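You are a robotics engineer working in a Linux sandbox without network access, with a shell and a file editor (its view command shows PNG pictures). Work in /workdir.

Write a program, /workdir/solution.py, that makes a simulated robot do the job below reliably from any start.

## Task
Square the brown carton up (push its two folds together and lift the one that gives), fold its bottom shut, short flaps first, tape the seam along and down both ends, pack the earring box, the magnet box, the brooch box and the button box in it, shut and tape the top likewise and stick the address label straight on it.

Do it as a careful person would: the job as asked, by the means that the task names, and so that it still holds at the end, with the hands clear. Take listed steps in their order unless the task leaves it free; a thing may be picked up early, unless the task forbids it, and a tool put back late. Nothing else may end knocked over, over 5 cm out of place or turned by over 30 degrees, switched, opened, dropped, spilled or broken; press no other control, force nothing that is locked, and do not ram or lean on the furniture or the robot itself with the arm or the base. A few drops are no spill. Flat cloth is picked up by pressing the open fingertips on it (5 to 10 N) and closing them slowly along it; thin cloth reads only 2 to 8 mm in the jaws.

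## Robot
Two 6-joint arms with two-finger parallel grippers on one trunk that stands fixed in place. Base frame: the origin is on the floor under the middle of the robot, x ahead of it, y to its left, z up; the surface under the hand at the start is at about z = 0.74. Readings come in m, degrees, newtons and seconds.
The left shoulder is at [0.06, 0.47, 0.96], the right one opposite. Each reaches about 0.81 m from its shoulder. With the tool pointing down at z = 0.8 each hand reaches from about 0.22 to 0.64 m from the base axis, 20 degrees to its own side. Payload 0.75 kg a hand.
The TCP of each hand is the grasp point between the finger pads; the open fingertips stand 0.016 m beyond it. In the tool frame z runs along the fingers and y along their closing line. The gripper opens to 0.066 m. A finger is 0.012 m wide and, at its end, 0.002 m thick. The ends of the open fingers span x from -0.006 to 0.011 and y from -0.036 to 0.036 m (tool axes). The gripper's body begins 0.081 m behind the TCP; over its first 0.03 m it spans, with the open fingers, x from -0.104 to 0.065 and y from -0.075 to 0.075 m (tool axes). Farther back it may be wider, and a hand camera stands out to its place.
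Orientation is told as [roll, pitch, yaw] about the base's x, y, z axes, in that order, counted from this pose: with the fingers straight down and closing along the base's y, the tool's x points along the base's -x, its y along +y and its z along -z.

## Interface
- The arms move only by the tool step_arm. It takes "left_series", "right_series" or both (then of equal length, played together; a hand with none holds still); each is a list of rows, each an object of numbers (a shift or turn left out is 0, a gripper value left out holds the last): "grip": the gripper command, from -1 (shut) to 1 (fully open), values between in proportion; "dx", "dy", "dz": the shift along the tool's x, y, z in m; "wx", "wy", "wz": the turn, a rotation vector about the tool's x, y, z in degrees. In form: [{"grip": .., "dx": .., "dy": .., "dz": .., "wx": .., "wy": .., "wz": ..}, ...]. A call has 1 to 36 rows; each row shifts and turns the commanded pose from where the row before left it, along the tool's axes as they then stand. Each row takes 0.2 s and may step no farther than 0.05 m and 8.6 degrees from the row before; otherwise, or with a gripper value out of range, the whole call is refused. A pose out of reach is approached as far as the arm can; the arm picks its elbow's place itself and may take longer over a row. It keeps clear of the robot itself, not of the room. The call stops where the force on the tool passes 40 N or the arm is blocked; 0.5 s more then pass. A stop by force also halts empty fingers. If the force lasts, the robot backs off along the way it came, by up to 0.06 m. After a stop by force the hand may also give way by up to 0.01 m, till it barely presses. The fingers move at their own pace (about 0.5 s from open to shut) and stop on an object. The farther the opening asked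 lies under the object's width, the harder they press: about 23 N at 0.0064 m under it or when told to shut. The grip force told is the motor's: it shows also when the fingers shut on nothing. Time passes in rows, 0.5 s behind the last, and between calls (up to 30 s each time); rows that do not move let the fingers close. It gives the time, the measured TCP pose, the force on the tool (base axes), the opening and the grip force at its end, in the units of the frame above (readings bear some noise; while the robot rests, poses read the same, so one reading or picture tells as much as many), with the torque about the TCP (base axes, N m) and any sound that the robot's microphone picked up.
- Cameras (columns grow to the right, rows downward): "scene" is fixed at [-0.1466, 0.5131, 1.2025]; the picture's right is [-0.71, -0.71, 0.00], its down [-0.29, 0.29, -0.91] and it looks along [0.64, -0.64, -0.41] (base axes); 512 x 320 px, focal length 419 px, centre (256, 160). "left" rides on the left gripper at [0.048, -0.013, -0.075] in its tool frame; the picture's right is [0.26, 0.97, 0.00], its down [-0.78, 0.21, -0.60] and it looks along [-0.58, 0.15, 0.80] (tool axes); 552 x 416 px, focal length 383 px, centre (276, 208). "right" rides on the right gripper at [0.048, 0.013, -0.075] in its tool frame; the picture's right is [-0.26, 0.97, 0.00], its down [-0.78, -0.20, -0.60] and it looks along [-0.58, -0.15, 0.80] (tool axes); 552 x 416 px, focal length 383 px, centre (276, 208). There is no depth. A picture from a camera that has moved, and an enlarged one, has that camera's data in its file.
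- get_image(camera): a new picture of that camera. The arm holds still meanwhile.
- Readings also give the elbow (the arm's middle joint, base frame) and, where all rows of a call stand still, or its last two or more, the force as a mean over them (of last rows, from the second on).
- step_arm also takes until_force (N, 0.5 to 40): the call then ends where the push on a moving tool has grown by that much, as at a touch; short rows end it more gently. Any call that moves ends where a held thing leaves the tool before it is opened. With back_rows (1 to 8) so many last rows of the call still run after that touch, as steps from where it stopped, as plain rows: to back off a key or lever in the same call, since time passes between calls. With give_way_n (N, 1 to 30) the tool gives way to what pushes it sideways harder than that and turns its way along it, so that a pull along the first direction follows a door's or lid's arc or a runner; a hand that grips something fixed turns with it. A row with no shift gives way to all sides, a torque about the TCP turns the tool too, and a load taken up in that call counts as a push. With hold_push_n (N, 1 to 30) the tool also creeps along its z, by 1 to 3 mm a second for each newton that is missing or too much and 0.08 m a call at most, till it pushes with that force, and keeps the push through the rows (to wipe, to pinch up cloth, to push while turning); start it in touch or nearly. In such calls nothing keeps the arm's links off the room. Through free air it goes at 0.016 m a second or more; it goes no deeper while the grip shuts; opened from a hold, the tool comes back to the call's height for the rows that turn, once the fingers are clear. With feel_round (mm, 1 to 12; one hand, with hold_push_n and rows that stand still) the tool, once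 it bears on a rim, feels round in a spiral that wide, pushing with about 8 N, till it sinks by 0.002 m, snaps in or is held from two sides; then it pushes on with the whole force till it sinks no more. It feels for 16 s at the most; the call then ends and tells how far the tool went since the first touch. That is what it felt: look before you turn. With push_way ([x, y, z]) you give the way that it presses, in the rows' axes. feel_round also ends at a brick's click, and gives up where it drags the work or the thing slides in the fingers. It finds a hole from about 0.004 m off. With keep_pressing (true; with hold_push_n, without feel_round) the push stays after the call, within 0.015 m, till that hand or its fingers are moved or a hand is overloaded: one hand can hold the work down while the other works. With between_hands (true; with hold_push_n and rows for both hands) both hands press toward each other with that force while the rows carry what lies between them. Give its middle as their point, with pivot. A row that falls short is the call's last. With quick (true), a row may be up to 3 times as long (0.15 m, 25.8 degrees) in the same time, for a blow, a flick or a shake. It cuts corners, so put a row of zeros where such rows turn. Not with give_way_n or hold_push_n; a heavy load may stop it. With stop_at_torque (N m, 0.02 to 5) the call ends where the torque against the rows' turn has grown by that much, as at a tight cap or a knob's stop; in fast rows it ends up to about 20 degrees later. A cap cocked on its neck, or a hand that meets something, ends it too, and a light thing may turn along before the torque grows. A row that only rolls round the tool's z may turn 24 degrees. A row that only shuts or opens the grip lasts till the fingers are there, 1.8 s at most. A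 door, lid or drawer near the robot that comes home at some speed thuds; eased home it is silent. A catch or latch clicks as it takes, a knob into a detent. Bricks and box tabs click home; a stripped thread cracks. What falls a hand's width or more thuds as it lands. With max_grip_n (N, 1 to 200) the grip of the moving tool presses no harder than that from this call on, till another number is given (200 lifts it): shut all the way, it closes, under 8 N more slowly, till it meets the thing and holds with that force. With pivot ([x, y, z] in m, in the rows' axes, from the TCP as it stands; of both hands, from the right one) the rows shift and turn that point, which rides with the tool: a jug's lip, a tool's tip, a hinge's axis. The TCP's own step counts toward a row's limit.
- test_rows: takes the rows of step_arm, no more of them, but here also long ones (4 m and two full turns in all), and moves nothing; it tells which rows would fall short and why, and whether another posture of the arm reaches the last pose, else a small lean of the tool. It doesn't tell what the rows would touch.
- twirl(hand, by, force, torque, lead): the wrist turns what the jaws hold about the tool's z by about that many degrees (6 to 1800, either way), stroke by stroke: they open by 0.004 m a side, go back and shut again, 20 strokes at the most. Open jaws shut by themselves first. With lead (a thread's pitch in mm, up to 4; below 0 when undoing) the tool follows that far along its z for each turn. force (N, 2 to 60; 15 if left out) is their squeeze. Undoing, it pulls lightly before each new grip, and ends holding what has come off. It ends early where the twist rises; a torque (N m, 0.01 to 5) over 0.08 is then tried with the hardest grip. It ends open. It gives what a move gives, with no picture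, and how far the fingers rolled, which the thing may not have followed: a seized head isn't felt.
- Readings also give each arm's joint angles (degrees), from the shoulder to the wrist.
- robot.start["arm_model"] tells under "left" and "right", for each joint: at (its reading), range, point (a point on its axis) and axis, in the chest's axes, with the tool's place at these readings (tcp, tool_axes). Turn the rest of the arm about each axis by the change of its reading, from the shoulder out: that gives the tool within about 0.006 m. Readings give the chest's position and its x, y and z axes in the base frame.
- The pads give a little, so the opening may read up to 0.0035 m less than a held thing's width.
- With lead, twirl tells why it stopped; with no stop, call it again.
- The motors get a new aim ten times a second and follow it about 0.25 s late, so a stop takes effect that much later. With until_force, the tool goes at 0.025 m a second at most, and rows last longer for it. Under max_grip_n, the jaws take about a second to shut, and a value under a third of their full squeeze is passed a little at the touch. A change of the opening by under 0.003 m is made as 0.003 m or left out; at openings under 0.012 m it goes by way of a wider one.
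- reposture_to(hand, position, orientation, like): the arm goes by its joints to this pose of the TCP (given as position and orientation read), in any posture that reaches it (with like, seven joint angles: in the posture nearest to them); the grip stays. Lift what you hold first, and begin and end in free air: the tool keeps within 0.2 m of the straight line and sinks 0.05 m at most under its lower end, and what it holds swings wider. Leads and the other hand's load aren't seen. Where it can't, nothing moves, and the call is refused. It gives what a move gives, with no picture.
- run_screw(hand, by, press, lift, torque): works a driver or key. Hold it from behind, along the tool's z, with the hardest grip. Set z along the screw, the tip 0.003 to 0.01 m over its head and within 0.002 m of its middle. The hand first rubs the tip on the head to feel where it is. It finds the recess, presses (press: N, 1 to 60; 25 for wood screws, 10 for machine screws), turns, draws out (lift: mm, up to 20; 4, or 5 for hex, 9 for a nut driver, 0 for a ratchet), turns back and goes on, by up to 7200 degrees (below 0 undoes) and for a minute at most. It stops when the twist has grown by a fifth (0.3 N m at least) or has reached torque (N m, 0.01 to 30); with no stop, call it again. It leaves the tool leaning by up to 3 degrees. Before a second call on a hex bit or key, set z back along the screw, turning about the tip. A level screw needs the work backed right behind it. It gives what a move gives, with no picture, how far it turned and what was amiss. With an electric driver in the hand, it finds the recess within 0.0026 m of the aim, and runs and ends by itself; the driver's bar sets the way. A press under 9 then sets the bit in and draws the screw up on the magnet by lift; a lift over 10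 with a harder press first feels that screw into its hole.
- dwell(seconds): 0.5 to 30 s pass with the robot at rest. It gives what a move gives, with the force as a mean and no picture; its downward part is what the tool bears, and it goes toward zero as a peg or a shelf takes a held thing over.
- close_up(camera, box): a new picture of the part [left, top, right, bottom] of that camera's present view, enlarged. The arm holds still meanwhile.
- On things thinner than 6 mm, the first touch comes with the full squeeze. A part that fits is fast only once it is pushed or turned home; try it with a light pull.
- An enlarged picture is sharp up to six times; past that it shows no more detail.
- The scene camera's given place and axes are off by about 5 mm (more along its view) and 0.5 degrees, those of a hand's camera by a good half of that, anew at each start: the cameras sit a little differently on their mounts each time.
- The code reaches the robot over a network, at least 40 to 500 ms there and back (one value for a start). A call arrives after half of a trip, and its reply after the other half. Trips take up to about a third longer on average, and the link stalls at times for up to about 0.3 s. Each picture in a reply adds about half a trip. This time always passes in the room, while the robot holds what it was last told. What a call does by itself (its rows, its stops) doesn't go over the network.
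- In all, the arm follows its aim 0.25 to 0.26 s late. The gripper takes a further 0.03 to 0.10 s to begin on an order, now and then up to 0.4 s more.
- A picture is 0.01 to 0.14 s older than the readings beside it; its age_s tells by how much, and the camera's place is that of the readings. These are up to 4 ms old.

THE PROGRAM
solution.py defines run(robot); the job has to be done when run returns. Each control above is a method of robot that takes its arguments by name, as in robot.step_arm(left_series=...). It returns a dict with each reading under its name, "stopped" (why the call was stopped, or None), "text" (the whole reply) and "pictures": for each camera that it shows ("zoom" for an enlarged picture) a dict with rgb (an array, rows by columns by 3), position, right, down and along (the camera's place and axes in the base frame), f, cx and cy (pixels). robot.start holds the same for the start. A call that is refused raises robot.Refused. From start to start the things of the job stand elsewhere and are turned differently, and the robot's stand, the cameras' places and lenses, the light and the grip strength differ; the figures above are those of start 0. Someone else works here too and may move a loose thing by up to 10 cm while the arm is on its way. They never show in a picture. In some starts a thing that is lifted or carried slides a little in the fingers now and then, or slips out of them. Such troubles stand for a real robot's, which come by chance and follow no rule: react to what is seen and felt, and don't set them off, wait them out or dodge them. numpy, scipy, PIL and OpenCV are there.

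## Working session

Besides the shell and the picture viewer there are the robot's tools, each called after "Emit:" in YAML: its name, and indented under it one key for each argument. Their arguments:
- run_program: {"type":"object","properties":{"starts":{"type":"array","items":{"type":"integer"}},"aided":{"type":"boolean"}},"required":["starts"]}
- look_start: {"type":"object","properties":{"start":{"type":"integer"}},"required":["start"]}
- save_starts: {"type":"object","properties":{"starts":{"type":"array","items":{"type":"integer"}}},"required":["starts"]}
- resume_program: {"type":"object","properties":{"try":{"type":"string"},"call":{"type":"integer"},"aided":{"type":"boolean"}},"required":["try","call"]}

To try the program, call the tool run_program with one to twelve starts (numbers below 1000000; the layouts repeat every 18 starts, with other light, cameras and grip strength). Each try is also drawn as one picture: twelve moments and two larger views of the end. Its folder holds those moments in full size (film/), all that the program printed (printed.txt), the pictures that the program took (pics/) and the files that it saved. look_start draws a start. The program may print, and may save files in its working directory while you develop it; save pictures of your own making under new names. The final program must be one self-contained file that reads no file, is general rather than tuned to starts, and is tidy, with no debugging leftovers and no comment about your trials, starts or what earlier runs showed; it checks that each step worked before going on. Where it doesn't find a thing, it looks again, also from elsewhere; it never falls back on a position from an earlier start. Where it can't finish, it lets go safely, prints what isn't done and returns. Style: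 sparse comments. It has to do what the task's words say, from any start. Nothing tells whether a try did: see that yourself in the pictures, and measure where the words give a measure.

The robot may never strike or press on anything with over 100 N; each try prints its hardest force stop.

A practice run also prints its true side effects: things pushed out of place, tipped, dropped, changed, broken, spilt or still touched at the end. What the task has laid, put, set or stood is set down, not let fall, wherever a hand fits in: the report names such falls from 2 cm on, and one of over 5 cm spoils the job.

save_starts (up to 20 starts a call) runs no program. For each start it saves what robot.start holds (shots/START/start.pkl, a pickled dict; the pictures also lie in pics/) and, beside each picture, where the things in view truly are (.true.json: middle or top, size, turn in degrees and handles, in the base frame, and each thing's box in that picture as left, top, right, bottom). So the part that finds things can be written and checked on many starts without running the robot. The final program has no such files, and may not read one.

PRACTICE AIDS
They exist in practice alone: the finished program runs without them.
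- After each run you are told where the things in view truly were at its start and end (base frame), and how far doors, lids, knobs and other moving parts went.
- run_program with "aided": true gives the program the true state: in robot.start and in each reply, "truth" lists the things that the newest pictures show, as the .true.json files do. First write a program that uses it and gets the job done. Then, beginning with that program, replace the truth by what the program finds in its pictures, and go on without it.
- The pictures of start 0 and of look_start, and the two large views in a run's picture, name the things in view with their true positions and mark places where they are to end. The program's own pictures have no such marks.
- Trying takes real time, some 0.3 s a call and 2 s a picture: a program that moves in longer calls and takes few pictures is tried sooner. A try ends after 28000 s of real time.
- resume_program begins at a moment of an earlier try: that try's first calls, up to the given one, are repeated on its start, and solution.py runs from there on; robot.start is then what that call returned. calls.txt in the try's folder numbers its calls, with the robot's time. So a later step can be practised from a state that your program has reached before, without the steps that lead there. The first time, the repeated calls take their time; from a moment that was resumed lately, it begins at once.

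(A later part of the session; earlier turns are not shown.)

```bash
cd /workdir && cat src/30_see.py src/25_fit.py
```

```text
# ---------------------------------------------------------------- looking

class Seer(Mover):
    """Keeps track of where the things are."""
    LYING, HELD, UNMOVED = (0.02, 0.02, 0.0025, 0.8, 0.8, 12), (0.008, 0.002, 0.008, 1.2, 8, 1.2), (0.002, 0.002, 0.0015, 0.5, 0.5, 1)

    def explore(self):
        views, landmarks = survey(self)
        self.things['leaflet'] = find_leaflet(landmarks)
        self.swing(**{hand: self.home(hand) for hand in HANDS}, rest=1)
        views.append(self.look('scene'))
        self.tables = {name: table_colour([v for v in views if v.name == name]) for name in (*HANDS, 'scene')}
        self.take_stock([classify(v, self.tables[v.name]) for v in views])

    def take_stock(self, views):
        foot = self.things['leaflet'].pose
        self.depth = float(np.clip((foot @ vec(0, -0.13 - foot.p[1], 0))[0] - 0.19, 0.385, 0.44))
        models = {'feeder': Thing(flat(0, 0, 0), FEEDER), 'gun': Thing(flat(0, 0, 0, TABLE + 0.029), GUN),
                  'carton': Carton(Pose(0 * Z)).resting(0, 0, -90, 90), **{name: Box(name, flat(0, 0, 0)) for name in BOXES}}
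        for name, model in models.items():
            yaws = np.arange(-54, 55, 6) if name == 'carton' else np.arange(0, 360, 10)
            fit = self.best_fit(name, likely_places(model, views, (0.47, -0.12), (0.24, 0.55), yaws, 4), views, self.LYING)
            self.things[name] = fit.thing
            if not fit.sure:
                self.observe(name)
        self.gun_home = self.things['gun'].pose
        self.edge = self.find_edge([v for v in views if v.pose.p[0] > 0.27 and v.name != 'scene'])

    def find_edge(self, views):
        """Where the table's colour begins, on the near side."""
        spots = np.stack(np.meshgrid(np.arange(0.185, 0.34, 0.002), np.arange(-0.4, 0.34, 0.01), TABLE, indexing='ij'), -1)[:, :, 0]
        rises, things = 0, self.around('robot')
        for view in views:
            seen = view.shows(spots) & (things.distance(spots.reshape(-1, 3)).reshape(spots.shape[:2]) > 0.012)
            bare = view.tint('table', view.project(spots))
            rises = rises + ((bare[6:] - bare[:-6]) * seen[6:] * seen[:-6]).sum(1)
        return spots[3 + np.argmax(ndimage.gaussian_filter1d(rises, 1.5)), 0, 0]

    def holder(self, name):
        return next((arm for arm in self.arms.values() if arm.load and arm.load[0] == name), None)

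    def known(self, name):
        arm = self.holder(name)
        return arm.load[1].at(arm.now @ arm.load[1].pose) if arm else self.things[name]

    def around(self, name):
        names = [*self.things, *(arm.load[0] for arm in self.arms.values() if arm.load)]
        return Solid([b for other in names if other not in (name, 'table', 'beyond') for b in self.known(other).blocks()])

    def best_fit(self, name, guesses, views, spread, angles=()):
        others, arm = self.around(name), self.holder(name)
        if arm:
            guesses = [guess.changed(np.r_[slid, 0, slid, 0, swing, 0, 0 * guess.angles], arm.now)
                       for guess, slid, swing in product(guesses, (0, -0.013, 0.013), (0, -9, 9))]
        fit = max((Fit(guess, views, others, np.r_[spread, guess.play], arm and arm.now) for guess in guesses), key=lambda fit: fit.score)
        for k in np.flatnonzero(fit.thing.play > 10):
            if fit.missed(k) or k in angles:
                trials = range(-45, 56, 25) if k % 2 else range(-5, 96, 25) if k else range(3, 104, 20)
                bent = [fit.thing.changed(np.eye(len(fit.spread))[6 + k] * (to - fit.thing.angles[k])) for to in trials]
                fits = [fit] + [Fit(guess, views, others, fit.spread) for guess in bent]
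                fit = max(fits, key=lambda f: f.evidence(k) + 2 * (f is fits[0]) - 9 * (k % 2 and f.thing.angles[k] > 70))
        return fit

    def glance(self, thing, margin, cameras=(*HANDS, 'scene')):
        """Pictures from those cameras that face the thing as they stand."""
        views = []
        for name in cameras:
            camera = self.scene if name == 'scene' else self.arms[name].camera
            if name != 'scene':
                camera.pose = self.arms[name].now @ self.arms[name].lens
            points = thing.outline()[camera.shows(thing.outline())]
            if len(points) > 1 and thing.faces(camera.pose.p):
                pixels, pad = camera.project(points), camera.f * margin / camera.depth(points).mean()
                half = ((np.ptp(pixels, axis=0) / 2 + pad) / camera.size).max() * camera.size
                half = np.clip(half, camera.size / 12, camera.size / 2)
                middle = np.clip((pixels.min(0) + pixels.max(0)) / 2, half, camera.size - half)
                view = self.look(name, np.r_[middle - half, middle + half] if half[0] < 0.4 * camera.size[0] else None)
                views.append(classify(view, self.tables[name]))
        return views

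    def look_at(self, thing, seen, size=None):
        """Brings the camera of a free hand to see the thing from a new side; gives that hand."""
        point, size = thing.middle.p, size or np.ptp(thing.outline(), axis=0).max()
        used = [unit(v.pose.p - point) for v in seen]
        screens = Solid([b for t in self.things.values() for b in t.blocks() if t.middle.apart(thing.middle)[0] > 0.02 or size < 0.1])

        def way(hand, azimuth, rise, far, roll):
            back, other = spin(2, azimuth) @ spin(1, -rise) @ X, self.arms[HANDS[1 - HANDS.index(hand)]]
            line = point + np.outer(np.linspace(0.05, far, 8), back)
            if thing.face is not None and back @ thing.face < 0.5:
                return None
            if between((line, 0), [part[:35] for part in other.body(other.q)]).min() > 0.02 and screens.depth(line[-1], (point + 0.02 * Z - line[-1])[None])[0] > 0.9:
                R = spin(2, azimuth) @ spin(1, -90 - rise) @ spin(2, roll) @ spin(0, -8)
                return {hand: [Pose(line[-1], R) @ self.arms[hand].lens.inv]}

        options = [(0.5 * max([0] + [u @ spin(2, azimuth) @ spin(1, -rise) @ X for u in used]) ** 4 + abs(rise - 55) / 250 + 0.1 * bool(more),
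                    hand, azimuth, rise, 0.2 + 0.5 * size + more, roll)
                   for hand in HANDS if not self.arms[hand].load
                   for azimuth, rise, more, roll in product(range(0, 360, 30), (-5, 15, 35) if point[2] > 1.02 else (35, 55, 75),
                                                             (0, -0.04, 0.06), range(0, 360, 60))]
        platform = Thing(Pose(0 * Z), [((-0.4, -0.7, 0), (0.2, 0.7, 0.92))])
        chosen = self.choose(way, options, 0.066, instead={'platform': platform}, beside=None, enough=0.7)
        if chosen:
            (hand, *_), tracks = chosen
            self.travel(hand, tracks[hand][0], 0.066)
            return [hand]
        return []

    def unmoved(self, name):
        """Looks without moving, and tells whether the thing is still where it is thought to be."""
        thing = self.things[name]
        fit = Fit(thing, self.glance(thing, 0.03), self.around(name), np.r_[self.UNMOVED, np.minimum(thing.play, 3)], reach=0.01)
        if fit.agreement > 0.5 and np.abs(fit.thing.corner_points() - thing.corner_points()).max() < 0.012:
            self.things[name] = fit.thing
            return True
        return False

    def review(self):
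        """One look over the table; what someone has moved is found anew."""
        view = classify(self.look('scene'), self.tables['scene'])
        for name in self.things.keys() & {'carton', 'gun', 'feeder', *BOXES}:
            thing = self.things[name]
            fit = Fit(thing, [view], self.around(name), np.r_[self.UNMOVED, np.minimum(thing.play, 3)], reach=0.01)
            if len(fit.hits) > 9 and fit.hits.mean() < 0.2:
                with suppress(Trouble):
                    self.follow(name)

    def follow(self, name):
        before = self.things[name].pose
        self.observe(name)
        if name == 'gun':
            self.gun_home = self.things[name].pose @ before.inv @ self.gun_home

    def contains(self, name):
        """Whether the colour of that box shows inside the open carton."""
        carton = self.things['carton']
        inside = Thing(carton.lid - 0.06 * Z, [((-0.1, -0.07, 0), (0.1, 0.07, 0))])
        inside.face, spots, walls = Z, inside.blocks()[0].points(0.005), Solid(carton.blocks())
        views, cameras = [], HANDS
        for attempt in range(3):
            for view in self.glance(inside, 0.02, cameras):
                shown = spots[view.shows(spots) & (walls.depth(view.pose.p, spots - view.pose.p) > 1)]
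                if len(shown) and (view.tint(name, view.project(shown)) > 0.6).sum() > 15:
                    return True
                views.append(view)
            cameras = attempt < 2 and self.look_at(inside, views)
        return False

    def check_grip(self, name):
        """Notes how a held thing has slid in the fingers, if that shows without moving."""
        fit = self.best_fit(name, [self.known(name)], self.glance(self.known(name), 0.02, [self.holder(name).name, 'scene']), self.HELD)
        if fit.agreement > 0.6:
            self.hold(self.holder(name).name, name, fit.thing)

    def observe(self, name, others=(), angles=()):
        """Finds the thing anew, moving free hands to see it if need be; others are further guesses."""
        arm, thing = self.holder(name), self.known(name)
        spread, views = self.HELD if arm else self.LYING, self.glance(thing, 0.04)
        for attempt in range(7):
            fit = self.best_fit(name, [thing, *others], views, spread, angles)
            if views and not arm and (fit.agreement < 0.65 or not fit.sure):
                guesses = [place for shape in [thing, *others, *thing.tumbles() * (attempt > 1)] for place in
                           likely_places(shape, views, thing.middle.p, 0.12 + 0.05 * attempt, np.arange(-90, 90, 10) * (1 + (attempt > 2)), 2)]
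                fit = self.best_fit(name, [fit.thing, *guesses], views, spread, angles)
            if fit.blur < 0.0026 + 0.0004 * attempt and all(fit.doubt[6 + k] < 5 or attempt > 2 for k in angles):
                if arm:
                    self.hold(arm.name, name, fit.thing)
                else:
                    self.things[name] = fit.thing
                return
            aim = fit.thing if fit.agreement > 0.5 else thing
            views += self.glance(aim, 0.15, self.look_at(aim, views, size=0.3 if attempt > 2 else None) + ['scene'] * (not arm))
        raise Trouble(f'the {name} is not to be seen')

    def hold(self, hand, name, thing):
        arm = self.arms[hand]
        self.things.pop(name, None)
        arm.load = name, thing.at(arm.now.inv @ thing.pose)
        arm.held = np.vstack([b.spheres() for b in arm.load[1].blocks()])


def find_leaflet(landmarks):
    """The leaflet leans back at the table's far side, and its print yields many landmarks."""
    x, y, z = landmarks[(landmarks[:, 2] > TABLE + 0.085) & (landmarks[:, 0] > 0.55) & (landmarks[:, 1] < 0.2)].T
    feet = x - (z - TABLE) * np.tan(np.radians(30))
    foot, slope = max(product(np.arange(0.5, 0.75, 0.002), np.arange(-0.3, 0.3, 0.01)),
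                      key=lambda line: np.exp(-((feet - line[0] + line[1] * y) / 0.004) ** 2).sum())
    on = np.abs(feet - foot + slope * y) < 0.006
    if on.sum() < 12:
        raise Trouble('the leaflet is not to be seen')
    middle = np.percentile(y[on], 97) - 0.195
    return leaflet(flat(foot - slope * middle, middle, np.degrees(np.arctan(slope))))


# ---------------------------------------------------------------- fitting models to pictures

# Logarithms of red and blue over green, and the range of brightness, all against the table's.
TINTS = [('table', 0, 0, -1.3, 0.7), ('grey', -0.02, 0.1, -0.7, 9), ('black', -0.02, 0.06, -9, -1.0),
         ('slate', -0.11, 0.17, -9, -0.5), ('paper', 0.03, 0.17, 0.1, 9), ('brown', 0.13, -0.16, -9, 9),
         ('brown', 0.2, -0.27, -9, 9), ('orange', 0.33, -0.55, -9, 9), ('red', 0.9, 0.03, -9, 9),
         ('earring box', 0.28, 0.22, -9, 9), ('earring box', 0.38, 0.13, -9, 9), ('magnet box', -0.7, 0.1, -9, 9),
         ('magnet box', -1.1, 0.14, -9, 9), ('brooch box', 0.11, -0.75, -9, 9), ('brooch box', 0.14, -1.05, -9, 9),
         ('button box', 0.23, 0.63, -9, 9)]


def chroma(view):
    r, g, b = np.moveaxis(np.log(cv2.GaussianBlur(view.rgb.astype(np.float32), (0, 0), 0.8) + 4), 2, 0)
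    return np.dstack([r - g, b - g, g])


def table_colour(views):
    """The commonest colour on the table, unless that is the carton's."""
    spots = np.array(list(product(np.arange(0.31, 0.57, 0.008), np.arange(-0.6, 0.35, 0.008), [TABLE])))
    seen = np.vstack([v.sample(chroma(v), v.project(spots[v.shows(spots)])) for v in views if v.shows(spots).any()])
    seen = seen[seen[:, 2] > np.percentile(seen[:, 2], 90) - 0.8]
    counts = np.sqrt(ndimage.gaussian_filter(np.histogram2d(seen[:, 0], seen[:, 1], 120, [(-0.6, 0.6)] * 2)[0], 1.5))
    peak = np.unravel_index((counts + 0.7 * np.roll(counts, (-13, 16), (0, 1))).argmax(), counts.shape)
    return np.median(seen[np.linalg.norm(seen[:, :2] - (vec(*peak) * 0.01 - 0.595), axis=1) < 0.05], 0)


def classify(view, table):
    """Gives the view a map for each tint, of how surely each pixel has it."""
    a, b, light = np.moveaxis(chroma(view) - table.astype(np.float32), 2, 0)
    plain = light[(np.hypot(a, b) < 0.035) & (light > -0.8)]
    blur = 0.04 + 2 * np.exp(-light - np.float32(table[2]))
    light = light - (np.median(plain) if len(plain) > 2000 else 0)
    likely = [np.exp(-(np.hypot(a - ta, b - tb) + 0.25 * np.abs(light - np.clip(light, low, high))) / blur * 3)
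              for _, ta, tb, low, high in TINTS]
    total, maps = sum(likely) + np.exp(-0.9 / blur), {}
    for (name, *_), share in zip(TINTS, likely):
        maps[name] = maps.get(name, 0) + share / total
    maps.update(brown=maps['brown'] + maps['orange'], orange=0.6 * maps['brown'] + maps['orange'] + maps['red'],
                white=maps['paper'] + maps['grey'])
    view.tints = {name: cv2.convertScaleAbs(share, alpha=255) for name, share in maps.items()}
    return view


def likely_places(thing, views, centre, radius, yaws, count):
    """Twins of the thing, shifted and turned on the level, that lie best within its colours in all views."""
    blocks, cell = [b for b in thing.blocks() if b.tint], 0.008
    spacing = max(0.015, np.ptp(thing.corner_points(), axis=0).max() / 8)
    reach = np.linalg.norm(thing.corner_points() - thing.middle.p, axis=1).max() + cell
    ticks = [np.arange(c - r - reach, c + r + reach, cell) for c, r in zip(centre, np.broadcast_to(radius, 2))]
    first = int(reach / cell)
    score = np.zeros((len(yaws), len(ticks[0]) - 2 * first, len(ticks[1]) - 2 * first))
    for tint in {b.tint for b in blocks}:
        points = np.vstack([b.pose.p + 0.8 * (b.points(spacing) - b.pose.p) for b in blocks if b.tint == tint])
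        layers, layer = np.unique(np.round(points[:, 2] / 0.012), return_inverse=True)
        grid = np.stack(np.meshgrid(*ticks, layers * 0.012, indexing='ij'), -1)
        votes = sum(v.shows(grid) * (v.tint(tint, at) - v.tint('table', at) - 0.5 * v.tint('grey', at))
                    for v in views for at in [v.project(grid)])
        votes = np.tanh(votes / max(len(views) / 3, 1.5)) / len(points)
        for total, yaw in zip(score, yaws):
            offsets = np.round((points - thing.middle.p) @ spin(2, yaw).T / cell).astype(int) + first
            for (i, j, _), k in zip(offsets, layer):
                total += votes[i:i + total.shape[0], j:j + total.shape[1], k]
    peaks = np.argwhere(score == ndimage.maximum_filter(score, (3, 5, 5), mode='nearest'))
    return [thing.changed(np.r_[vec(ticks[0][i + first], ticks[1][j + first]) - thing.middle.p[:2], 0, 0, 0, yaws[k], 0 * thing.angles])
            for k, i, j in peaks[np.argsort(-score[tuple(peaks.T)])[:count]]]


class Fit:
    """Draws the outline of a thing onto the edges in the views; spread is how far each freedom may be off."""
    LINE = np.arange(-18, 19)

    def __init__(self, thing, views, others, spread, frame=None, reach=0.024):
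        self.thing, self.views, self.others, self.spread, self.frame = thing, views, others, np.asarray(spread, float), frame
        self.moved = np.zeros(len(self.spread))
        blocks, rim = thing.blocks(), []
        spacing = np.clip(np.ptp(thing.corner_points(), axis=0).max() / 22, 0.007, 0.013)
        for (k, block), a, s, t in product(enumerate(blocks), range(3), (-1, 1), (-1, 1)):
            along, u, v = np.roll(np.eye(3), -a, 0) * [[1], [s], [t]]
            n = round(2 * block.half[a] / spacing) * bool(block.tint)
            rim += [(k, (along * ((2 * i + 1) / n - 1) + u + v) * block.half, along, u, v) for i in range(n)]
        self.part, self.rim = np.array([r[0] for r in rim]), np.array([r[1:] for r in rim])
        self.tints = np.array([b.tint or '' for b in blocks])
        self.doubt, self.hits, self.seen_part = self.spread, np.zeros(0), np.zeros(0)
        for share in (1, 0.65, 0.4, 0.25, 0, 0) if views else ():
            self.improve(max(share * reach, 0.004))
        self.agreement, self.score = self.hits.sum() / (len(self.hits) + 4), (self.hits - 0.4).sum()
        size = np.ptp(thing.corner_points(), axis=0).max()
        self.blur = max(*self.doubt[:3], *np.radians(self.doubt[3:6]) * size / 2) if self.agreement > 0.55 else np.inf
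        self.sure = self.blur < 0.0026

    def missed(self, angle):
        """Whether the parts of a carton that this angle bends are in view but not where they should be."""
        hits = self.hits[np.isin(self.seen_part, Carton.bent_by(angle))]
        return len(hits) > 3 and hits.mean() < 0.55

    def evidence(self, angle):
        """Counts for these parts their edges, and their colour where they stand out from the rest."""
        own, blocks = Carton.bent_by(angle), self.thing.blocks()
        points = np.vstack([blocks[k].pose.p + 0.85 * (blocks[k].points(0.02) - blocks[k].pose.p) for k in own])
        rest, total = Solid([b for k, b in enumerate(blocks) if k not in own]), (self.hits[np.isin(self.seen_part, own)] - 0.4).sum()
        for view in self.views:
            eye = view.pose.p
            alone = points[view.shows(points) & np.isinf(rest.depth(eye, points - eye)) & (self.others.depth(eye, points - eye) > 1)]
            total += 20 * (view.tint('brown', view.project(alone)) - 0.7).sum() / len(points)
        return total

    def placed(self, thing):
        solid = Solid(thing.blocks())
        rim = self.rim @ np.swapaxes(solid.R[self.part], 1, 2)
        rim[:, 0] += solid.p[self.part]
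        return np.moveaxis(rim, 1, 0)

    def edges(self, view, reach, points, along, u, v):
        """For the outline's points in view: index, outward way, offset of the picture's edge, its strength and the pixel size."""
        rays, blocks, eye = points - view.pose.p, self.thing.blocks(), view.pose.p
        index = np.flatnonzero(((u * rays).sum(1) * (v * rays).sum(1) < 0) & view.shows(points))
        out = np.cross(rays[index], along[index])
        out *= np.sign((out * (u + v)[index]).sum(1, keepdims=True)) / np.linalg.norm(out, axis=1, keepdims=True)
        far, tints = np.linalg.norm(rays[index], axis=1), self.tints[self.part[index]]
        front = np.minimum(Solid(blocks).depth(eye, rays[index] + 0.0003 * out), self.others.depth(eye, rays[index] - 0.002 * out))
        behind = np.full(len(index), np.inf)
        for tint in set(tints):
            alike = Solid([b for b in blocks if b.tint == tint])
            behind[tints == tint] = np.minimum(*(alike.depth(eye, (rays[index] + past * out)[tints == tint]) for past in (0.0006, 0.0045)))
        keep = ((front - 1) * far > -0.004) & ((behind - 1) * far > 0.02)
        index, out, tints, outer = index[keep], out[keep], tints[keep], np.isinf(behind[keep])
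        pixel = view.depth(points[index]) / view.f
        step = np.maximum(reach / 14, 0.6 * pixel)
        line = points[index, None] + (step[:, None] * self.LINE)[..., None] * out[:, None]
        pixels = view.project(line)
        own = np.zeros(pixels.shape[:2])
        for tint in set(tints):
            own[tints == tint] = view.tint(tint, pixels[tints == tint])
        inside, outside = (sum(own[:, 4 + k:own.shape[1] - 4 + k] for k in ks) / 3 for ks in ((-4, -3, -2), (2, 3, 4)))
        colour = view.sample(view.rgb, pixels).astype(float)
        slope = np.linalg.norm(colour[:, 5:-3] - colour[:, 3:-5], axis=2)
        contrast = slope / (slope + 0.3 * colour[:, 4:-4].mean(2) + 8)
        seen = ndimage.minimum_filter1d(view.shows(line), 9, axis=1)[:, 4:-4]
        strength = seen * np.where(outer[:, None], np.maximum(inside - outside, 0) * (0.5 + contrast), inside * contrast)
        best = (strength * (1 - (self.LINE[4:-4] / 20) ** 2)).argmax(1)
        near = (np.abs(np.arange(slope.shape[1]) - best[:, None]) <= 2) * slope ** 4 + 1e-9
        offset = near @ self.LINE[4:-4] / near.sum(1) * step
        keep = seen[:, 14]
        return index[keep], out[keep], offset[keep], np.clip(strength.max(1) * 2.5 - 0.5, 0, 1)[keep], pixel[keep]

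    def improve(self, reach):
        thing, free, frame = self.thing, len(self.spread), self.frame or Pose(self.thing.middle.p)
        rim = self.placed(thing)
        bends = [self.placed(thing.changed(row))[0] - rim[0] if spread > 0.5 else 0 * rim[0]
                 for row, spread in zip(np.eye(free)[6:], self.spread[6:])]
        rows, offsets, strengths, noises, parts = [], [], [], [], []
        for k, view in enumerate(self.views):
            index, out, offset, strength, pixel = self.edges(view, reach, *rim)
            shifts = np.zeros((len(index), len(self.views), 3))
            shifts[:, k] = out
            rows.append(np.column_stack([out @ frame.R, np.radians(np.cross(rim[0][index] - frame.p, out)) @ frame.R,
                                         *[(bend[index] * out).sum(1) for bend in bends], shifts.reshape(len(index), 3 * len(self.views))]))
            offsets.append(offset), strengths.append(strength), noises.append(np.hypot(0.0008, 0.7 * pixel)), parts.append(self.part[index])
        J, offset, strength, noise, self.seen_part = map(np.concatenate, (rows, offsets, strengths, noises, parts))
        # Each view may be off as a whole, the more the farther away it is.
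        spread = np.r_[self.spread, np.repeat([0.0006 + 0.002 * min(norm(v.pose.p - thing.middle.p), 0.5) for v in self.views], 3)]
        step, miss = 0, offset
        for scale in (0.6, 0.4, 0.25, 0.15, 0.15):
            weight = strength / (1 + (miss / np.maximum(scale * reach, noise)) ** 2) ** 2 / (2 * noise) ** 2
            covariance = np.linalg.inv(J.T * weight @ J + np.diag(spread ** -2))
            step = covariance @ (J.T @ (weight * offset) - np.pad(self.moved, (0, len(spread) - free)) / spread ** 2)
            miss = offset - J @ step
        self.thing, self.moved = thing.changed(step[:free], frame), self.moved + step[:free]
        self.doubt = np.sqrt(np.diag(covariance))[:free]
        self.hits = (np.abs(miss) < 2 * noise) * np.minimum(2 * strength, 1)
```

```bash
cd /workdir && cat src/45_tape.py src/49_work.py && cat src/13_things.py
```

```text
    # ------------------------------------------------------------ tape

    def press(self, hand, pose, force, at, most=0.018):
        """Pushes at a point with that force, wherever the surface proves to be; gives its distance beyond the point."""
        arm, way, beyond = self.arms[hand], unit(force), 0.0
        for attempt in range(3):
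            self.move(**{hand: arm.bearing(pose + beyond * way, force, at)}, step=0.008, rest=1)
            found = (arm.now @ pose.inv @ at - at) @ way
            if abs(min(found, most) - beyond) < 0.002:
                break
            beyond = np.clip(found, -0.012, most)
        return beyond

    def lift_off(self, *hands, height=0.04):
        self.move(**{hand: self.arms[hand].now + height * Z for hand in hands}, step=0.015, rest=1)

    def take_gun(self):
        arm = self.right

        def way(askew, tilt):
            pose = self.things['gun'].pose @ Pose((-0.05, -0.017, -0.005), spin(2, askew) @ spin(1, -tilt) @ spin(2, 180) @ DOWN)
            return {'right': [pose + 0.07 * Z, pose]}

        options = [(abs(askew) / 40 + (48 - tilt) / 40, askew, tilt) for askew in range(-12, 13, 3) for tilt in (48, 42)]
        for attempt in range(4):
            above, on = way(*self.reach('gun', way, options, 'pick the tape gun up', 0.055, ['table'], lambda: {'gun': None}))['right']
            self.move(right=on, step=0.01, rest=1)
            if abs(self.grip('right', 0, rest=4, max_grip_n=200) - 0.022) < 0.005:
                self.hold('right', 'gun', self.things['gun'].at(arm.now @ GUN_GRIP.inv))
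                arm.weight, arm.centre_of_mass = 4.5, GUN_GRIP.inv @ vec(0.03, 0, 0)
                self.move(right=on + 0.1 * Z, step=0.008, rest=2)
                if self.holds('right'):
                    return
            self.let_go('right', 0.055)
            self.lift_off('right', height=0.07)
            self.observe('gun')
        raise Trouble('the tape gun cannot be picked up')

    def return_gun(self):
        self.sight_gun()

        def way(dx, dy, askew):
            place = flat(*self.gun_home.p[:2] + (dx, dy), heading(self.gun_home.R[:, 0]) + askew, self.gun_home.p[2])
            hanging = place @ self.right.load[1].pose.inv
            if self.room_for(Thing(place, GUN), name='gun') > 0.005:
                return {'right': [hanging + 0.08 * Z, hanging + 0.02 * Z, hanging.about(hanging.p, place.R[:, 1] * 9)]}

        options = [(abs(a) / 60 + np.hypot(dx, dy) * 15, dx, dy, a)
                   for dx, dy, a in product((0, -0.02, 0.02), (0, -0.02, 0.02), range(-15, 16, 5))]
        poses = way(*self.enter(way, options, 'put the tape gun back', touch=['table']))['right']
        self.settle('right')
        self.move(right=poses[1:], step=0.006, rest=2)
        self.let_go('right', 0.055)
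        self.things['gun'].pose = flat(*self.things['gun'].pose.p[:2], self.things['gun'].yaw, self.gun_home.p[2])
        self.lift_off('right', height=0.08)
        self.observe('gun')

    def stow_gun(self):
        for attempt in range(3):
            if not self.right.load:
                shift, angle = self.things['gun'].pose.apart(self.gun_home)
                if shift < 0.04 and angle < 24:
                    return
                self.take_gun()
            self.return_gun()
        raise Trouble('the tape gun does not come to lie where it was')

    def gun_way(self, *legs):
        """The right tool's poses, when the gun stands pitched over the seam with its roller at these places of the lid's frame."""
        return [self.carton.lid @ with_point(spin(1, pitch) @ spin(0, 90), ROLLER, vec(u, *(v or [0]), z)) @ self.right.load[1].pose.inv
                for leg in legs for u, z, pitch, *v in leg]

    def sight_gun(self):
        """Measures how the gun has come to lie in the fingers, holding it upright over the carton."""
        options = [(abs(pitch - 80) / 100 + z, u, z, pitch) for u, z, pitch in product((0.13, 0.05), (0.09, 0.12), (80, 60))]
        self.enter(lambda *stop: {'right': self.gun_way([stop])}, options, 'hold the gun up')
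        self.observe('gun')

    def roll(self, leg, force, give=0.0):
        """Rolls along with a force in the lid's frame, under which the gun gives that much in the fingers."""
        lid, poses = self.carton.lid, self.gun_way(leg)
        points, force = [lid @ vec(u, 0, z) for u, z, _ in leg], lid.R @ force
        give += max(self.press('right', poses[0] + give * unit(force), force, points[0], 0.003), -0.002)
        for pose, at in zip(poses, points):
            self.move(right=self.right.bearing(pose + give * unit(force), force, at), step=0.008, twist=4)
            print('     ', np.round(lid.inv @ at * 1000), np.round(lid.inv @ self.known('gun').pose @ ROLLER * 1000), round(give * 1000), self.right.gap, self.right.force)
            if norm(self.known('gun').pose @ ROLLER - at) > 0.03 or not 0.018 < self.right.gap < 0.026:
                raise Trouble('the tape gun is caught or lost')

    def steady(self, way, options, gap, force, gun_poses):
        """The left hand bears down on the carton, clear of the gun; way gives its axes, its point and the place for that."""
        def poses(*choices):
            R, point, at = way(*choices)
            on = self.carton.lid @ with_point(R, point, at)
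            return {'left': [on + Z * (0.035 if at[1] else 0.08), on]}

        beside = self.right.track([self.right.goal] + gun_poses, self.right.q)[::2]
        choices = self.enter(poses, options, 'hold the carton', gap, ['carton'], {'carton': self.carton.folded(0, 90)}, beside)
        self.settle('left')
        self.steadied = True
        self.press('left', poses(*choices)['left'][1], -force * Z, self.carton.lid @ way(*choices)[2])
        self.things['carton'] = self.carton.folded(0, 90)

    def hold_seam(self, gun_poses):
        options = [(abs(u + 0.06) * 10 + abs(lean - 42) / 50, u, lean) for u in (-0.06, -0.07) for lean in (42, 35, 50)]
        self.steady(lambda u, lean: (spin(1, -lean) @ DOWN, TIP + 0.006 * X, u * X), options, 0.066, 16, gun_poses)

    def hold_edge(self, gun_poses):
        """A fingertip would dig into the board, so the back of a finger lies on the upper edge."""
        def way(u, azimuth, lean, side):
            R = spin(2, azimuth) @ spin(1, -lean) @ DOWN @ spin(2, 90 * side)
            return R, vec(0.003, -0.015 * side, -0.016), vec(u, Carton.SIDE - 0.003, 0)

        options = [(abs(u) * 3 + (lean - 72) / 50 + (azimuth + 90) / 200, u, azimuth, lean, side)
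                   for u, azimuth, lean, side in product((-0.02, 0, 0.03), (-45, -55, -65, -75), (72, 77), (1, -1))]
        self.steady(way, options, 0.0, 18, gun_poses)

    def release(self):
        if self.steadied:
            self.steadied = False
            self.lift_off('left')

    def tear_off(self, poses):
        for pose in poses:
            self.move(right=pose, step=0.008, twist=4)
            if 'snap' in self.reading['text']:
                break
        self.unrolling = False
        self.release()
        self.lift_off('right')

    def tape(self):
        """Up the far end, along the seam and down the near end; the roller goes round the edges in the air."""
        end, top = Carton.END + ROLLER_RADIUS, ROLLER_RADIUS
        start = [(end + 0.02, -0.042, 85)]
        up = [(end, z, 85) for z in (-0.042, -0.022, -0.003)]
        over = [(end, 0.026, 85), (0.086, 0.024, 82)]
        first = [(u, top, 81) for u in (0.086, 0.07, 0.05, 0.03)]
        second = [(0.03 - 0.03 * k, top, 81 - 9 * k) for k in range(5)]
        last = [(-0.09, top, 45), (-0.104, top, 39)]
        around = [(0.005 - end, top + 0.003, 35), (-end - 0.009, 0.01, 31), (-end - 0.006, -0.01, 28)]
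        down = [(-end, z, 28) for z in (-0.012, -0.03, -0.045, -0.06, -0.076)]
        away = [(-0.133 - 0.005 * k, 0.011 * k - 0.07, min(31 + 3 * k, 60), -0.009 * k) for k in range(11)]
        self.sight_gun()
        self.reach('carton', lambda: {'right': self.gun_way(start, up, over, first, second, around, down, away)}, [(0,)],
                   'tape the seam', None, ['table'], lambda: {'carton': self.carton.folded(0, 90)})
        self.hold_seam(self.gun_way(up, over, first))
        self.unrolling = True
        self.roll(up, -6 * X, 0.007)
        self.move(right=self.gun_way(over), step=0.008)
        self.roll(first, -11 * Z)
        self.release()
        self.withdraw('left')
        self.roll(second, -10 * Z, 0.002)
        self.hold_edge(self.gun_way(last, around, down, away))
        self.roll(last, -7 * Z, 0.002)
        self.move(right=self.gun_way(around), step=0.005)
        self.roll(down, 6 * X, 0.008)
        self.tear_off(self.gun_way(away))

    def tape_on(self, face, steps):
        """Whether tape, which is redder than the board, lies across the middle line of a face at all these steps along it."""
        grid = face @ np.array([[(step, v, 0) for v in (-0.01, 0.01, -0.055, 0.055)] for step in steps])
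        patch = Thing(face @ Pose((np.mean(steps), 0, 0.005)), [((-np.ptp(steps) / 2, -0.06, 0), (np.ptp(steps) / 2, 0.06, 0))])
        patch.face = face.R[:, 2]
        found, views, cameras = np.zeros(len(steps), bool), [], (*HANDS, 'scene')
        for attempt in range(4):
            for view in self.glance(patch, 0.03, cameras):
                pixels, tones = view.project(grid), chroma(view)
                red = view.sample(tones[..., 0] - tones[..., 1], pixels)
                shown = view.shows(grid) & (view.tint('brown', pixels) > 0.3)
                board = np.where(shown[:, 2:], red[:, 2:], -9).max(1)
                found |= shown[:, :2].all(1) & (board > -9) & (red[:, :2].min(1) - board > 0.13)
                print('      tape', view.name, np.round(red[:, :2].min(1) - board, 2), shown.sum(1))
                views.append(view)
            if found.all() or attempt == 3:
                return found.all()
            cameras = self.look_at(patch, views)

    def is_taped(self):
        lid = self.carton.lid
        return self.tape_on(lid, np.linspace(-0.09, 0.09, 13)) and all(
            self.tape_on(lid @ Pose(end * Carton.END * X, spin(1, 90 * end)), end * vec(0.015, 0.027, 0.04)) for end in (-1, 1))

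    def station(self):
        return [(abs(dx) * 15 + abs(dy) * 15, max(0.4, self.edge + 0.115) + dx, dy - 0.135, -42) for dx, dy in product((0, -0.015), (0, -0.015))]

    def seal(self):
        roll = self.carton.roll
        done = self.carton.upper[::2].min() > 65 and self.is_taped()
        if not done:
            self.bring(roll, self.station())
            self.take_gun()
            self.tape()
        self.things['carton'] = self.carton.folded(0, 90).folded(1, 90)
        self.carton.taped |= {roll}
        try:
            self.withdraw('left')
            self.observe('carton')
            self.stow_gun()
            done = done or self.is_taped()
        finally:
            self.carton.taped -= {roll} if not done else set()
        if not done:
            raise Trouble('the tape does not cover the seam')

    # ------------------------------------------------------------ the whole

    PACKING = [(abs(y - 0.04) * 4 + (0.385 - x) * 4 + abs(yaw + 84) / 150, x, y, yaw)
               for x, y, yaw in product((0.385, 0.37), (0.04, 0.03), (-84, -77))]

    def open_carton(self):
        """The carton as it will stand to be packed."""
        place = self.PACKING[0][1:]
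        return self.carton.sheared(90).resting(*place, 0).folded(0, -35).folded(1, 0).resting(*place, 0)

    def clear_boxes(self):
        for attempt in range(8):
            waiting = [name for name in BOXES if self.things[name].pose.p[1] < 0.195
                       or not self.can_take(name, 'left', True, {'carton': self.open_carton()}, 0.3 if attempt < 5 else 0.1)]
            if not waiting:
                return
            self.park(max(waiting, key=lambda name: self.things[name].pose.p[1] + bool(self.can_take(name, 'left'))))

    def erect(self):
        if self.carton.roll == 90:
            self.square()
        self.bring(0, self.bench())

    def fill(self):
        for name in BOXES:
            for attempt in range(3):
                if name in self.things:
                    spread = self.carton.upper[::2].max() < -28
                    self.bring(-180, self.PACKING, near=0.025 if spread else 0.01)
                    if not spread:
                        self.long_flaps(-75)
                    self.pack(name)
            if name in self.things:
                raise Trouble(f'the {name} does not get into the carton')

    def steps(self):
        return [('find the things', self.explore), ('make room', self.clear_boxes), ('square the carton up', self.erect),
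                ('fold the bottom shut', lambda: self.shut(self.bench())), ('tape the bottom', self.seal),
                ('turn the carton over', lambda: self.bring(-180, self.bench())), ('pack the boxes', self.fill),
                ('fold the top shut', lambda: self.shut(self.PACKING)), ('tape the top', self.seal), ('stick the label on', self.stick_label)]

    def back_off(self, hand):
        """Takes the hand off whatever it touches; tape that is being laid is drawn out till it tears."""
        arm, room = self.arms[hand], Room(self, hand)
        if self.unrolling and self.holder('gun') is arm:
            u, _, z = self.carton.lid.inv @ self.known('gun').pose @ ROLLER
            out = arm.now + self.carton.lid.R[:, 0] * np.sign(u) * 0.025 * (z < 0.005)
            self.move(right=[out, out + 0.15 * Z], step=0.008, rest=1)
        elif room.clearance(arm.q)[0] < 0.02:
            ways = [Z] if arm.load or self.steadied else [unit(up * Z - arm.now.R[:, 2]) for up in (0.4, 0.1, 9)]
            goals = [arm.inverse(arm.now + length * way, arm.q) for length in (0.04, 0.02, 0) for way in ways]
            self.swing(**{hand: max(goals, key=lambda q: (arm.margin(q) > -2, min(room.clearance(q)[0], 0.01)))}, pace=2, rest=1)

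    def find_load(self, hand):
        """Checks that the hand still has what it held, and else looks where that has fallen."""
        name, thing = self.arms[hand].load[0], self.known(self.arms[hand].load[0])
        if name == 'label':
            if not self.succeeds(self.observe, name):
                self.let_go(hand, 0.022)
                del self.things[name]
        elif not self.holds(hand):
            self.let_go(hand, 0.055)
            self.things[name] = thing.at(flat(*thing.pose.p[:2], thing.yaw, self.gun_home.p[2] if name == 'gun' else TABLE))
            (self.find_box if name in BOXES else self.observe)(name)

    def succeeds(self, action, *arguments, **more):
        try:
            action(*arguments, **more)
            return True
        except Exception as trouble:
            print(f'{action.__name__}: {trouble}')
            return False

    def recover(self):
        """Frees the hands, finds anew what they may have moved and puts down what they hold."""
        for hand in HANDS[::-1]:
            self.succeeds(self.back_off, hand)
        self.steadied = self.unrolling = False
        for hand, arm in self.arms.items():
            self.succeeds(self.find_load if arm.load else self.withdraw, hand)
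        if 'carton' in self.things:
            self.succeeds(self.observe, 'carton', angles=[k for k in self.carton.upper_index if self.carton.play[k] > 10])
        for hand, arm in self.arms.items():
            if arm.load and arm.load[0] in BOXES:
                self.succeeds(self.put_by, hand)
        if self.holder('gun'):
            self.succeeds(self.return_gun)

    def work(self):
        """Gives the names of the steps that are not done."""
        steps, failures = self.steps(), 0
        while steps and failures < 4:
            if self.succeeds(steps[0][1]):
                steps, failures = steps[1:], 0
            else:
                failures += 1
                self.recover()
        if self.holder('label'):
            self.succeeds(self.return_label)
        for hand in HANDS:
            self.succeeds(self.withdraw, hand)
        return [name for name, _ in steps]


def run(robot):
    undone = Job(robot).work()
    print('Not done: ' + ', '.join(undone) if undone else 'The carton is packed, taped and labelled.')


# ---------------------------------------------------------------- the things

def flat(x, y, yaw, z=TABLE):
    return Pose((x, y, z), spin(2, yaw))


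class Thing:
    """A rigid thing made of cuboids, each given as the arguments of a Block; one with a face is to be seen from that side only."""
    face = None

    def __init__(self, pose, parts):
        self.pose, self.parts, self.angles, self.outlines = pose, parts, np.zeros(0), {}

    def blocks(self):
        return [Block(self.pose, *part) for part in self.parts]

    def corner_points(self):
        return np.vstack([b.pose @ (CUBE * b.half) for b in self.blocks()])

    def outline(self):
        """Points all over the thing; twins of the same shape share them."""
        shape = self.angles.round().tobytes()
        if shape not in self.outlines:
            self.outlines[shape] = self.pose.inv @ np.vstack([b.points(0.035) for b in self.blocks()])
        return self.pose @ self.outlines[shape]

    def at(self, pose):
        twin = copy.copy(self)
        twin.pose, twin.angles = pose, self.angles.copy()
        return twin

    def changed(self, step, frame=None):
        """The twin that is shifted, turned and bent by the step, about its middle or in the given frame."""
        frame = frame or Pose(self.middle.p)
        twin = self.at(self.pose.about(frame.p, frame.R @ step[3:6]) + frame.R @ step[:3])
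        twin.angles += step[6:]
        return twin

    def faces(self, eye):
        return self.face is None or unit(eye - self.middle.p) @ self.face > 0.3

    def tumbles(self):
        """The thing tipped over onto its other sides."""
        twins = [self.at(self.pose.about(self.middle.p, self.pose.R @ rv)) for rv in (90 * X, 90 * Y, -90 * X, 180 * X)]
        return [twin.at(twin.pose + Z * (TABLE - twin.corner_points()[:, 2].min())) for twin in twins]

    @property
    def play(self):
        """How far each angle may be from what is expected."""
        return self.angles

    @property
    def middle(self):
        return self.pose

    @property
    def yaw(self):
        return heading(self.pose.R[:, 0])


class Carton(Thing):
    """The frame has x along the long walls and z toward the bottom; flap angles count inward from straight on."""
    LONG, WIDE, BOARD, FLAP = 0.21, 0.15, 0.0035, 0.076
    HINGE = 0.048, 0.044
    END, SIDE, LID = LONG / 2 + BOARD, WIDE / 2 + BOARD, HINGE[0] + BOARD

    def __init__(self, pose, shear=2.0):
        super().__init__(pose, None)
        self.angles, self.taped = np.r_[shear, np.zeros(8)], frozenset()

    @property
    def play(self):
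        ends = [0.1 if roll in self.taped or self.shear < 8 else 25 if roll == self.roll else 2.5 for roll in (0, -180)]
        return np.r_[12 if self.roll == 90 else 2.5, np.repeat(ends, 4)]

    @staticmethod
    def bent_by(angle):
        """Which blocks move with the angle of that index."""
        return [3 * ((angle - 1) % 4) + 1 + (angle > 4)] if angle else list(range(3, 12))

    @property
    def shear(self):
        return self.angles[0]

    @property
    def roll(self):
        return int(wrap(90 * round(heading(self.pose.R[2, [2, 1]]) / 90)))

    @property
    def upper_index(self):
        """Where the angles of the upper flaps are kept, long and short by turns."""
        return np.arange(4) + (1 if self.pose.R[2, 2] > 0 else 5)

    @property
    def upper(self):
        return self.angles[self.upper_index]

    def long_flap(self, side):
        """The angle of the upper long flap on that side of the lid's frame."""
        return self.upper[1 + side * int(np.sign(self.pose.R[2, 2]))]

    @property
    def middle(self):
        return Pose(self.pose @ self.corners().mean(0), self.pose.R)

    @property
    def lid(self):
        """Frame on the upper face as it is when shut, x along the seam."""
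        return Pose(self.middle.p + self.LID * Z, spin(2, self.yaw))

    def folded(self, first, angle):
        twin = self.at(self.pose)
        twin.angles[self.upper_index[first::2]] = angle
        return twin

    @property
    def ground(self):
        """Frame on the table under the wall that the carton lies on at first."""
        return flat(*self.pose.p[:2], self.yaw)

    def laid(self, ground):
        return self.at(ground @ self.ground.inv @ self.pose)

    def sheared(self, angle):
        twin = self.at(self.pose)
        twin.angles[0] = angle
        return twin

    def resting(self, x, y, yaw, roll):
        twin = self.at(Pose(0 * Z, spin(2, yaw) @ spin(0, roll)))
        low = twin.corner_points()[:, 2].min()
        return twin.at(twin.pose + np.r_[vec(x, y) - twin.middle.p[:2], TABLE - low])

    def corners(self):
        """Hinge lines counter-clockwise; the first wall is the one that lay on the table."""
        a, b = vec(-self.LONG, -self.WIDE, 0) / 2, vec(self.LONG, -self.WIDE, 0) / 2
        rise = self.WIDE * spin(2, self.shear)[:, 0]
        return np.array([a, b, b + rise, a + rise])

    def blocks(self):
        blocks, corners = [], self.corners()
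        for k in range(4):
            a, b = corners[[k, (k + 1) % 4]]
            wall = self.pose @ Pose((a + b) / 2, spin(2, heading(b - a)))
            half, high = norm(b - a) / 2, self.HINGE[k % 2]
            blocks.append(Block(wall, (-half, -self.BOARD, -high), (half, 0, high), 'brown'))
            for end, angle in zip((1, -1), self.angles[1 + k::4]):
                blocks.append(Block(wall @ Pose(end * high * Z, spin(0, -end * angle)),
                                    (self.BOARD - half, -self.BOARD, 0), (half - self.BOARD, 0, end * self.FLAP), 'brown'))
        return blocks


BOXES = {'earring box': (0.052, 0.052, 0.026), 'magnet box': (0.075, 0.05, 0.03),
         'brooch box': (0.062, 0.05, 0.024), 'button box': (0.08, 0.045, 0.028)}
GUN = [((-0.153, -0.028, -0.015), (-0.023, -0.0085, 0.015), 'red'), ((0.085, -0.062, -0.029), (0.153, -0.015, 0.029)),
       ((-0.037, -0.037, -0.029), (0.08, 0.022, -0.026))
       ] + [((-0.0164, -0.0015, -0.025), (0.0896, 0.0195, 0.025), 'orange', yaw) for yaw in np.arange(0, 180, 22.5)]
ROLLER, ROLLER_RADIUS = vec(0.14, -0.049, 0), 0.0125
GUN_GRIP = Pose((-0.0525, -0.019, -0.0065), spin(1, -53) @ spin(2, 180) @ DOWN)
FEEDER = [((-0.059, -0.05, 0), (0.059, 0.058, 0.074), 'slate'), ((-0.038, -0.0835, 0.075), (0.038, 0.0315, 0.076), 'paper')]


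class Box(Thing):
    """The frame lies in the face it stands on, x along that face's longer side."""

    def __init__(self, name, pose, size=None):
        self.name, self.size = name, vec(*size or BOXES[name])
        super().__init__(pose, [(self.size * (-0.5, -0.5, 0), self.size * (0.5, 0.5, 1), name)])

    def tumbles(self):
        a, b, c = BOXES[self.name]
        return [Box(self.name, self.pose, size) for size in ((a, b, c), (a, c, b), (b, c, a))]


class Label(Thing):
    """The frame lies in the middle of the edge that is pinched, x along the label, which droops by its one angle."""
    LONG, WIDE = 0.114, 0.076

    def __init__(self, pose, droop=0.0):
        super().__init__(pose, None)
        self.angles = vec(droop)

    def joints(self):
        frames = [self.pose]
        for share in (0.68, 0.26, 0.06, 0):
            frames.append(frames[-1] @ Pose(X * self.LONG / 4, spin(1, share * self.angles[0])))
        return frames

    def blocks(self):
        return [Block(frame, (0, -self.WIDE / 2, 0), (self.LONG / 4, self.WIDE / 2, 0.0003), 'white') for frame in self.joints()[:4]]

    def tumbles(self):
        return []

    @property
    def play(self):
        return vec(7 if self.angles[0] > 3 else 0.1)

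    @property
    def middle(self):
        return self.joints()[2]

    @property
    def face(self):
        return self.middle.R[:, 2]


def leaflet(foot):
    return Thing(foot @ Pose(0 * Z, spin(1, 30)), [((0, -0.21, 0), (0.004, 0.21, 0.308))])


def fixtures(rig):
    origin = Pose(0 * Z)
    robot = [((-0.4, -0.7, 0), (0.186, 0.7, 0.84)), ((-0.6, -0.3, 0), (-0.05, 0.3, 1.8))]
    robot += [(arm.shoulder - (0.2, half, 0.2), arm.shoulder + (ahead, half, top))
              for arm in rig.arms.values() for ahead, half, top in ((0.06, 0.07, 0.04), (0.115, 0.115, -0.045))]
    beyond = [((0.8, -1, 0), (1.0, 1, 1.6)), ((0.24, 0.38, 0), (1.0, 1, 0.815)), ((0.58, 0.48, 0), (1.0, 1, 1.05))]
    return {'table': Thing(origin, [((0.19, -1, 0), (1.0, 1, TABLE))]), 'robot': Thing(origin, robot),
            'beyond': Thing(origin, beyond)}
```

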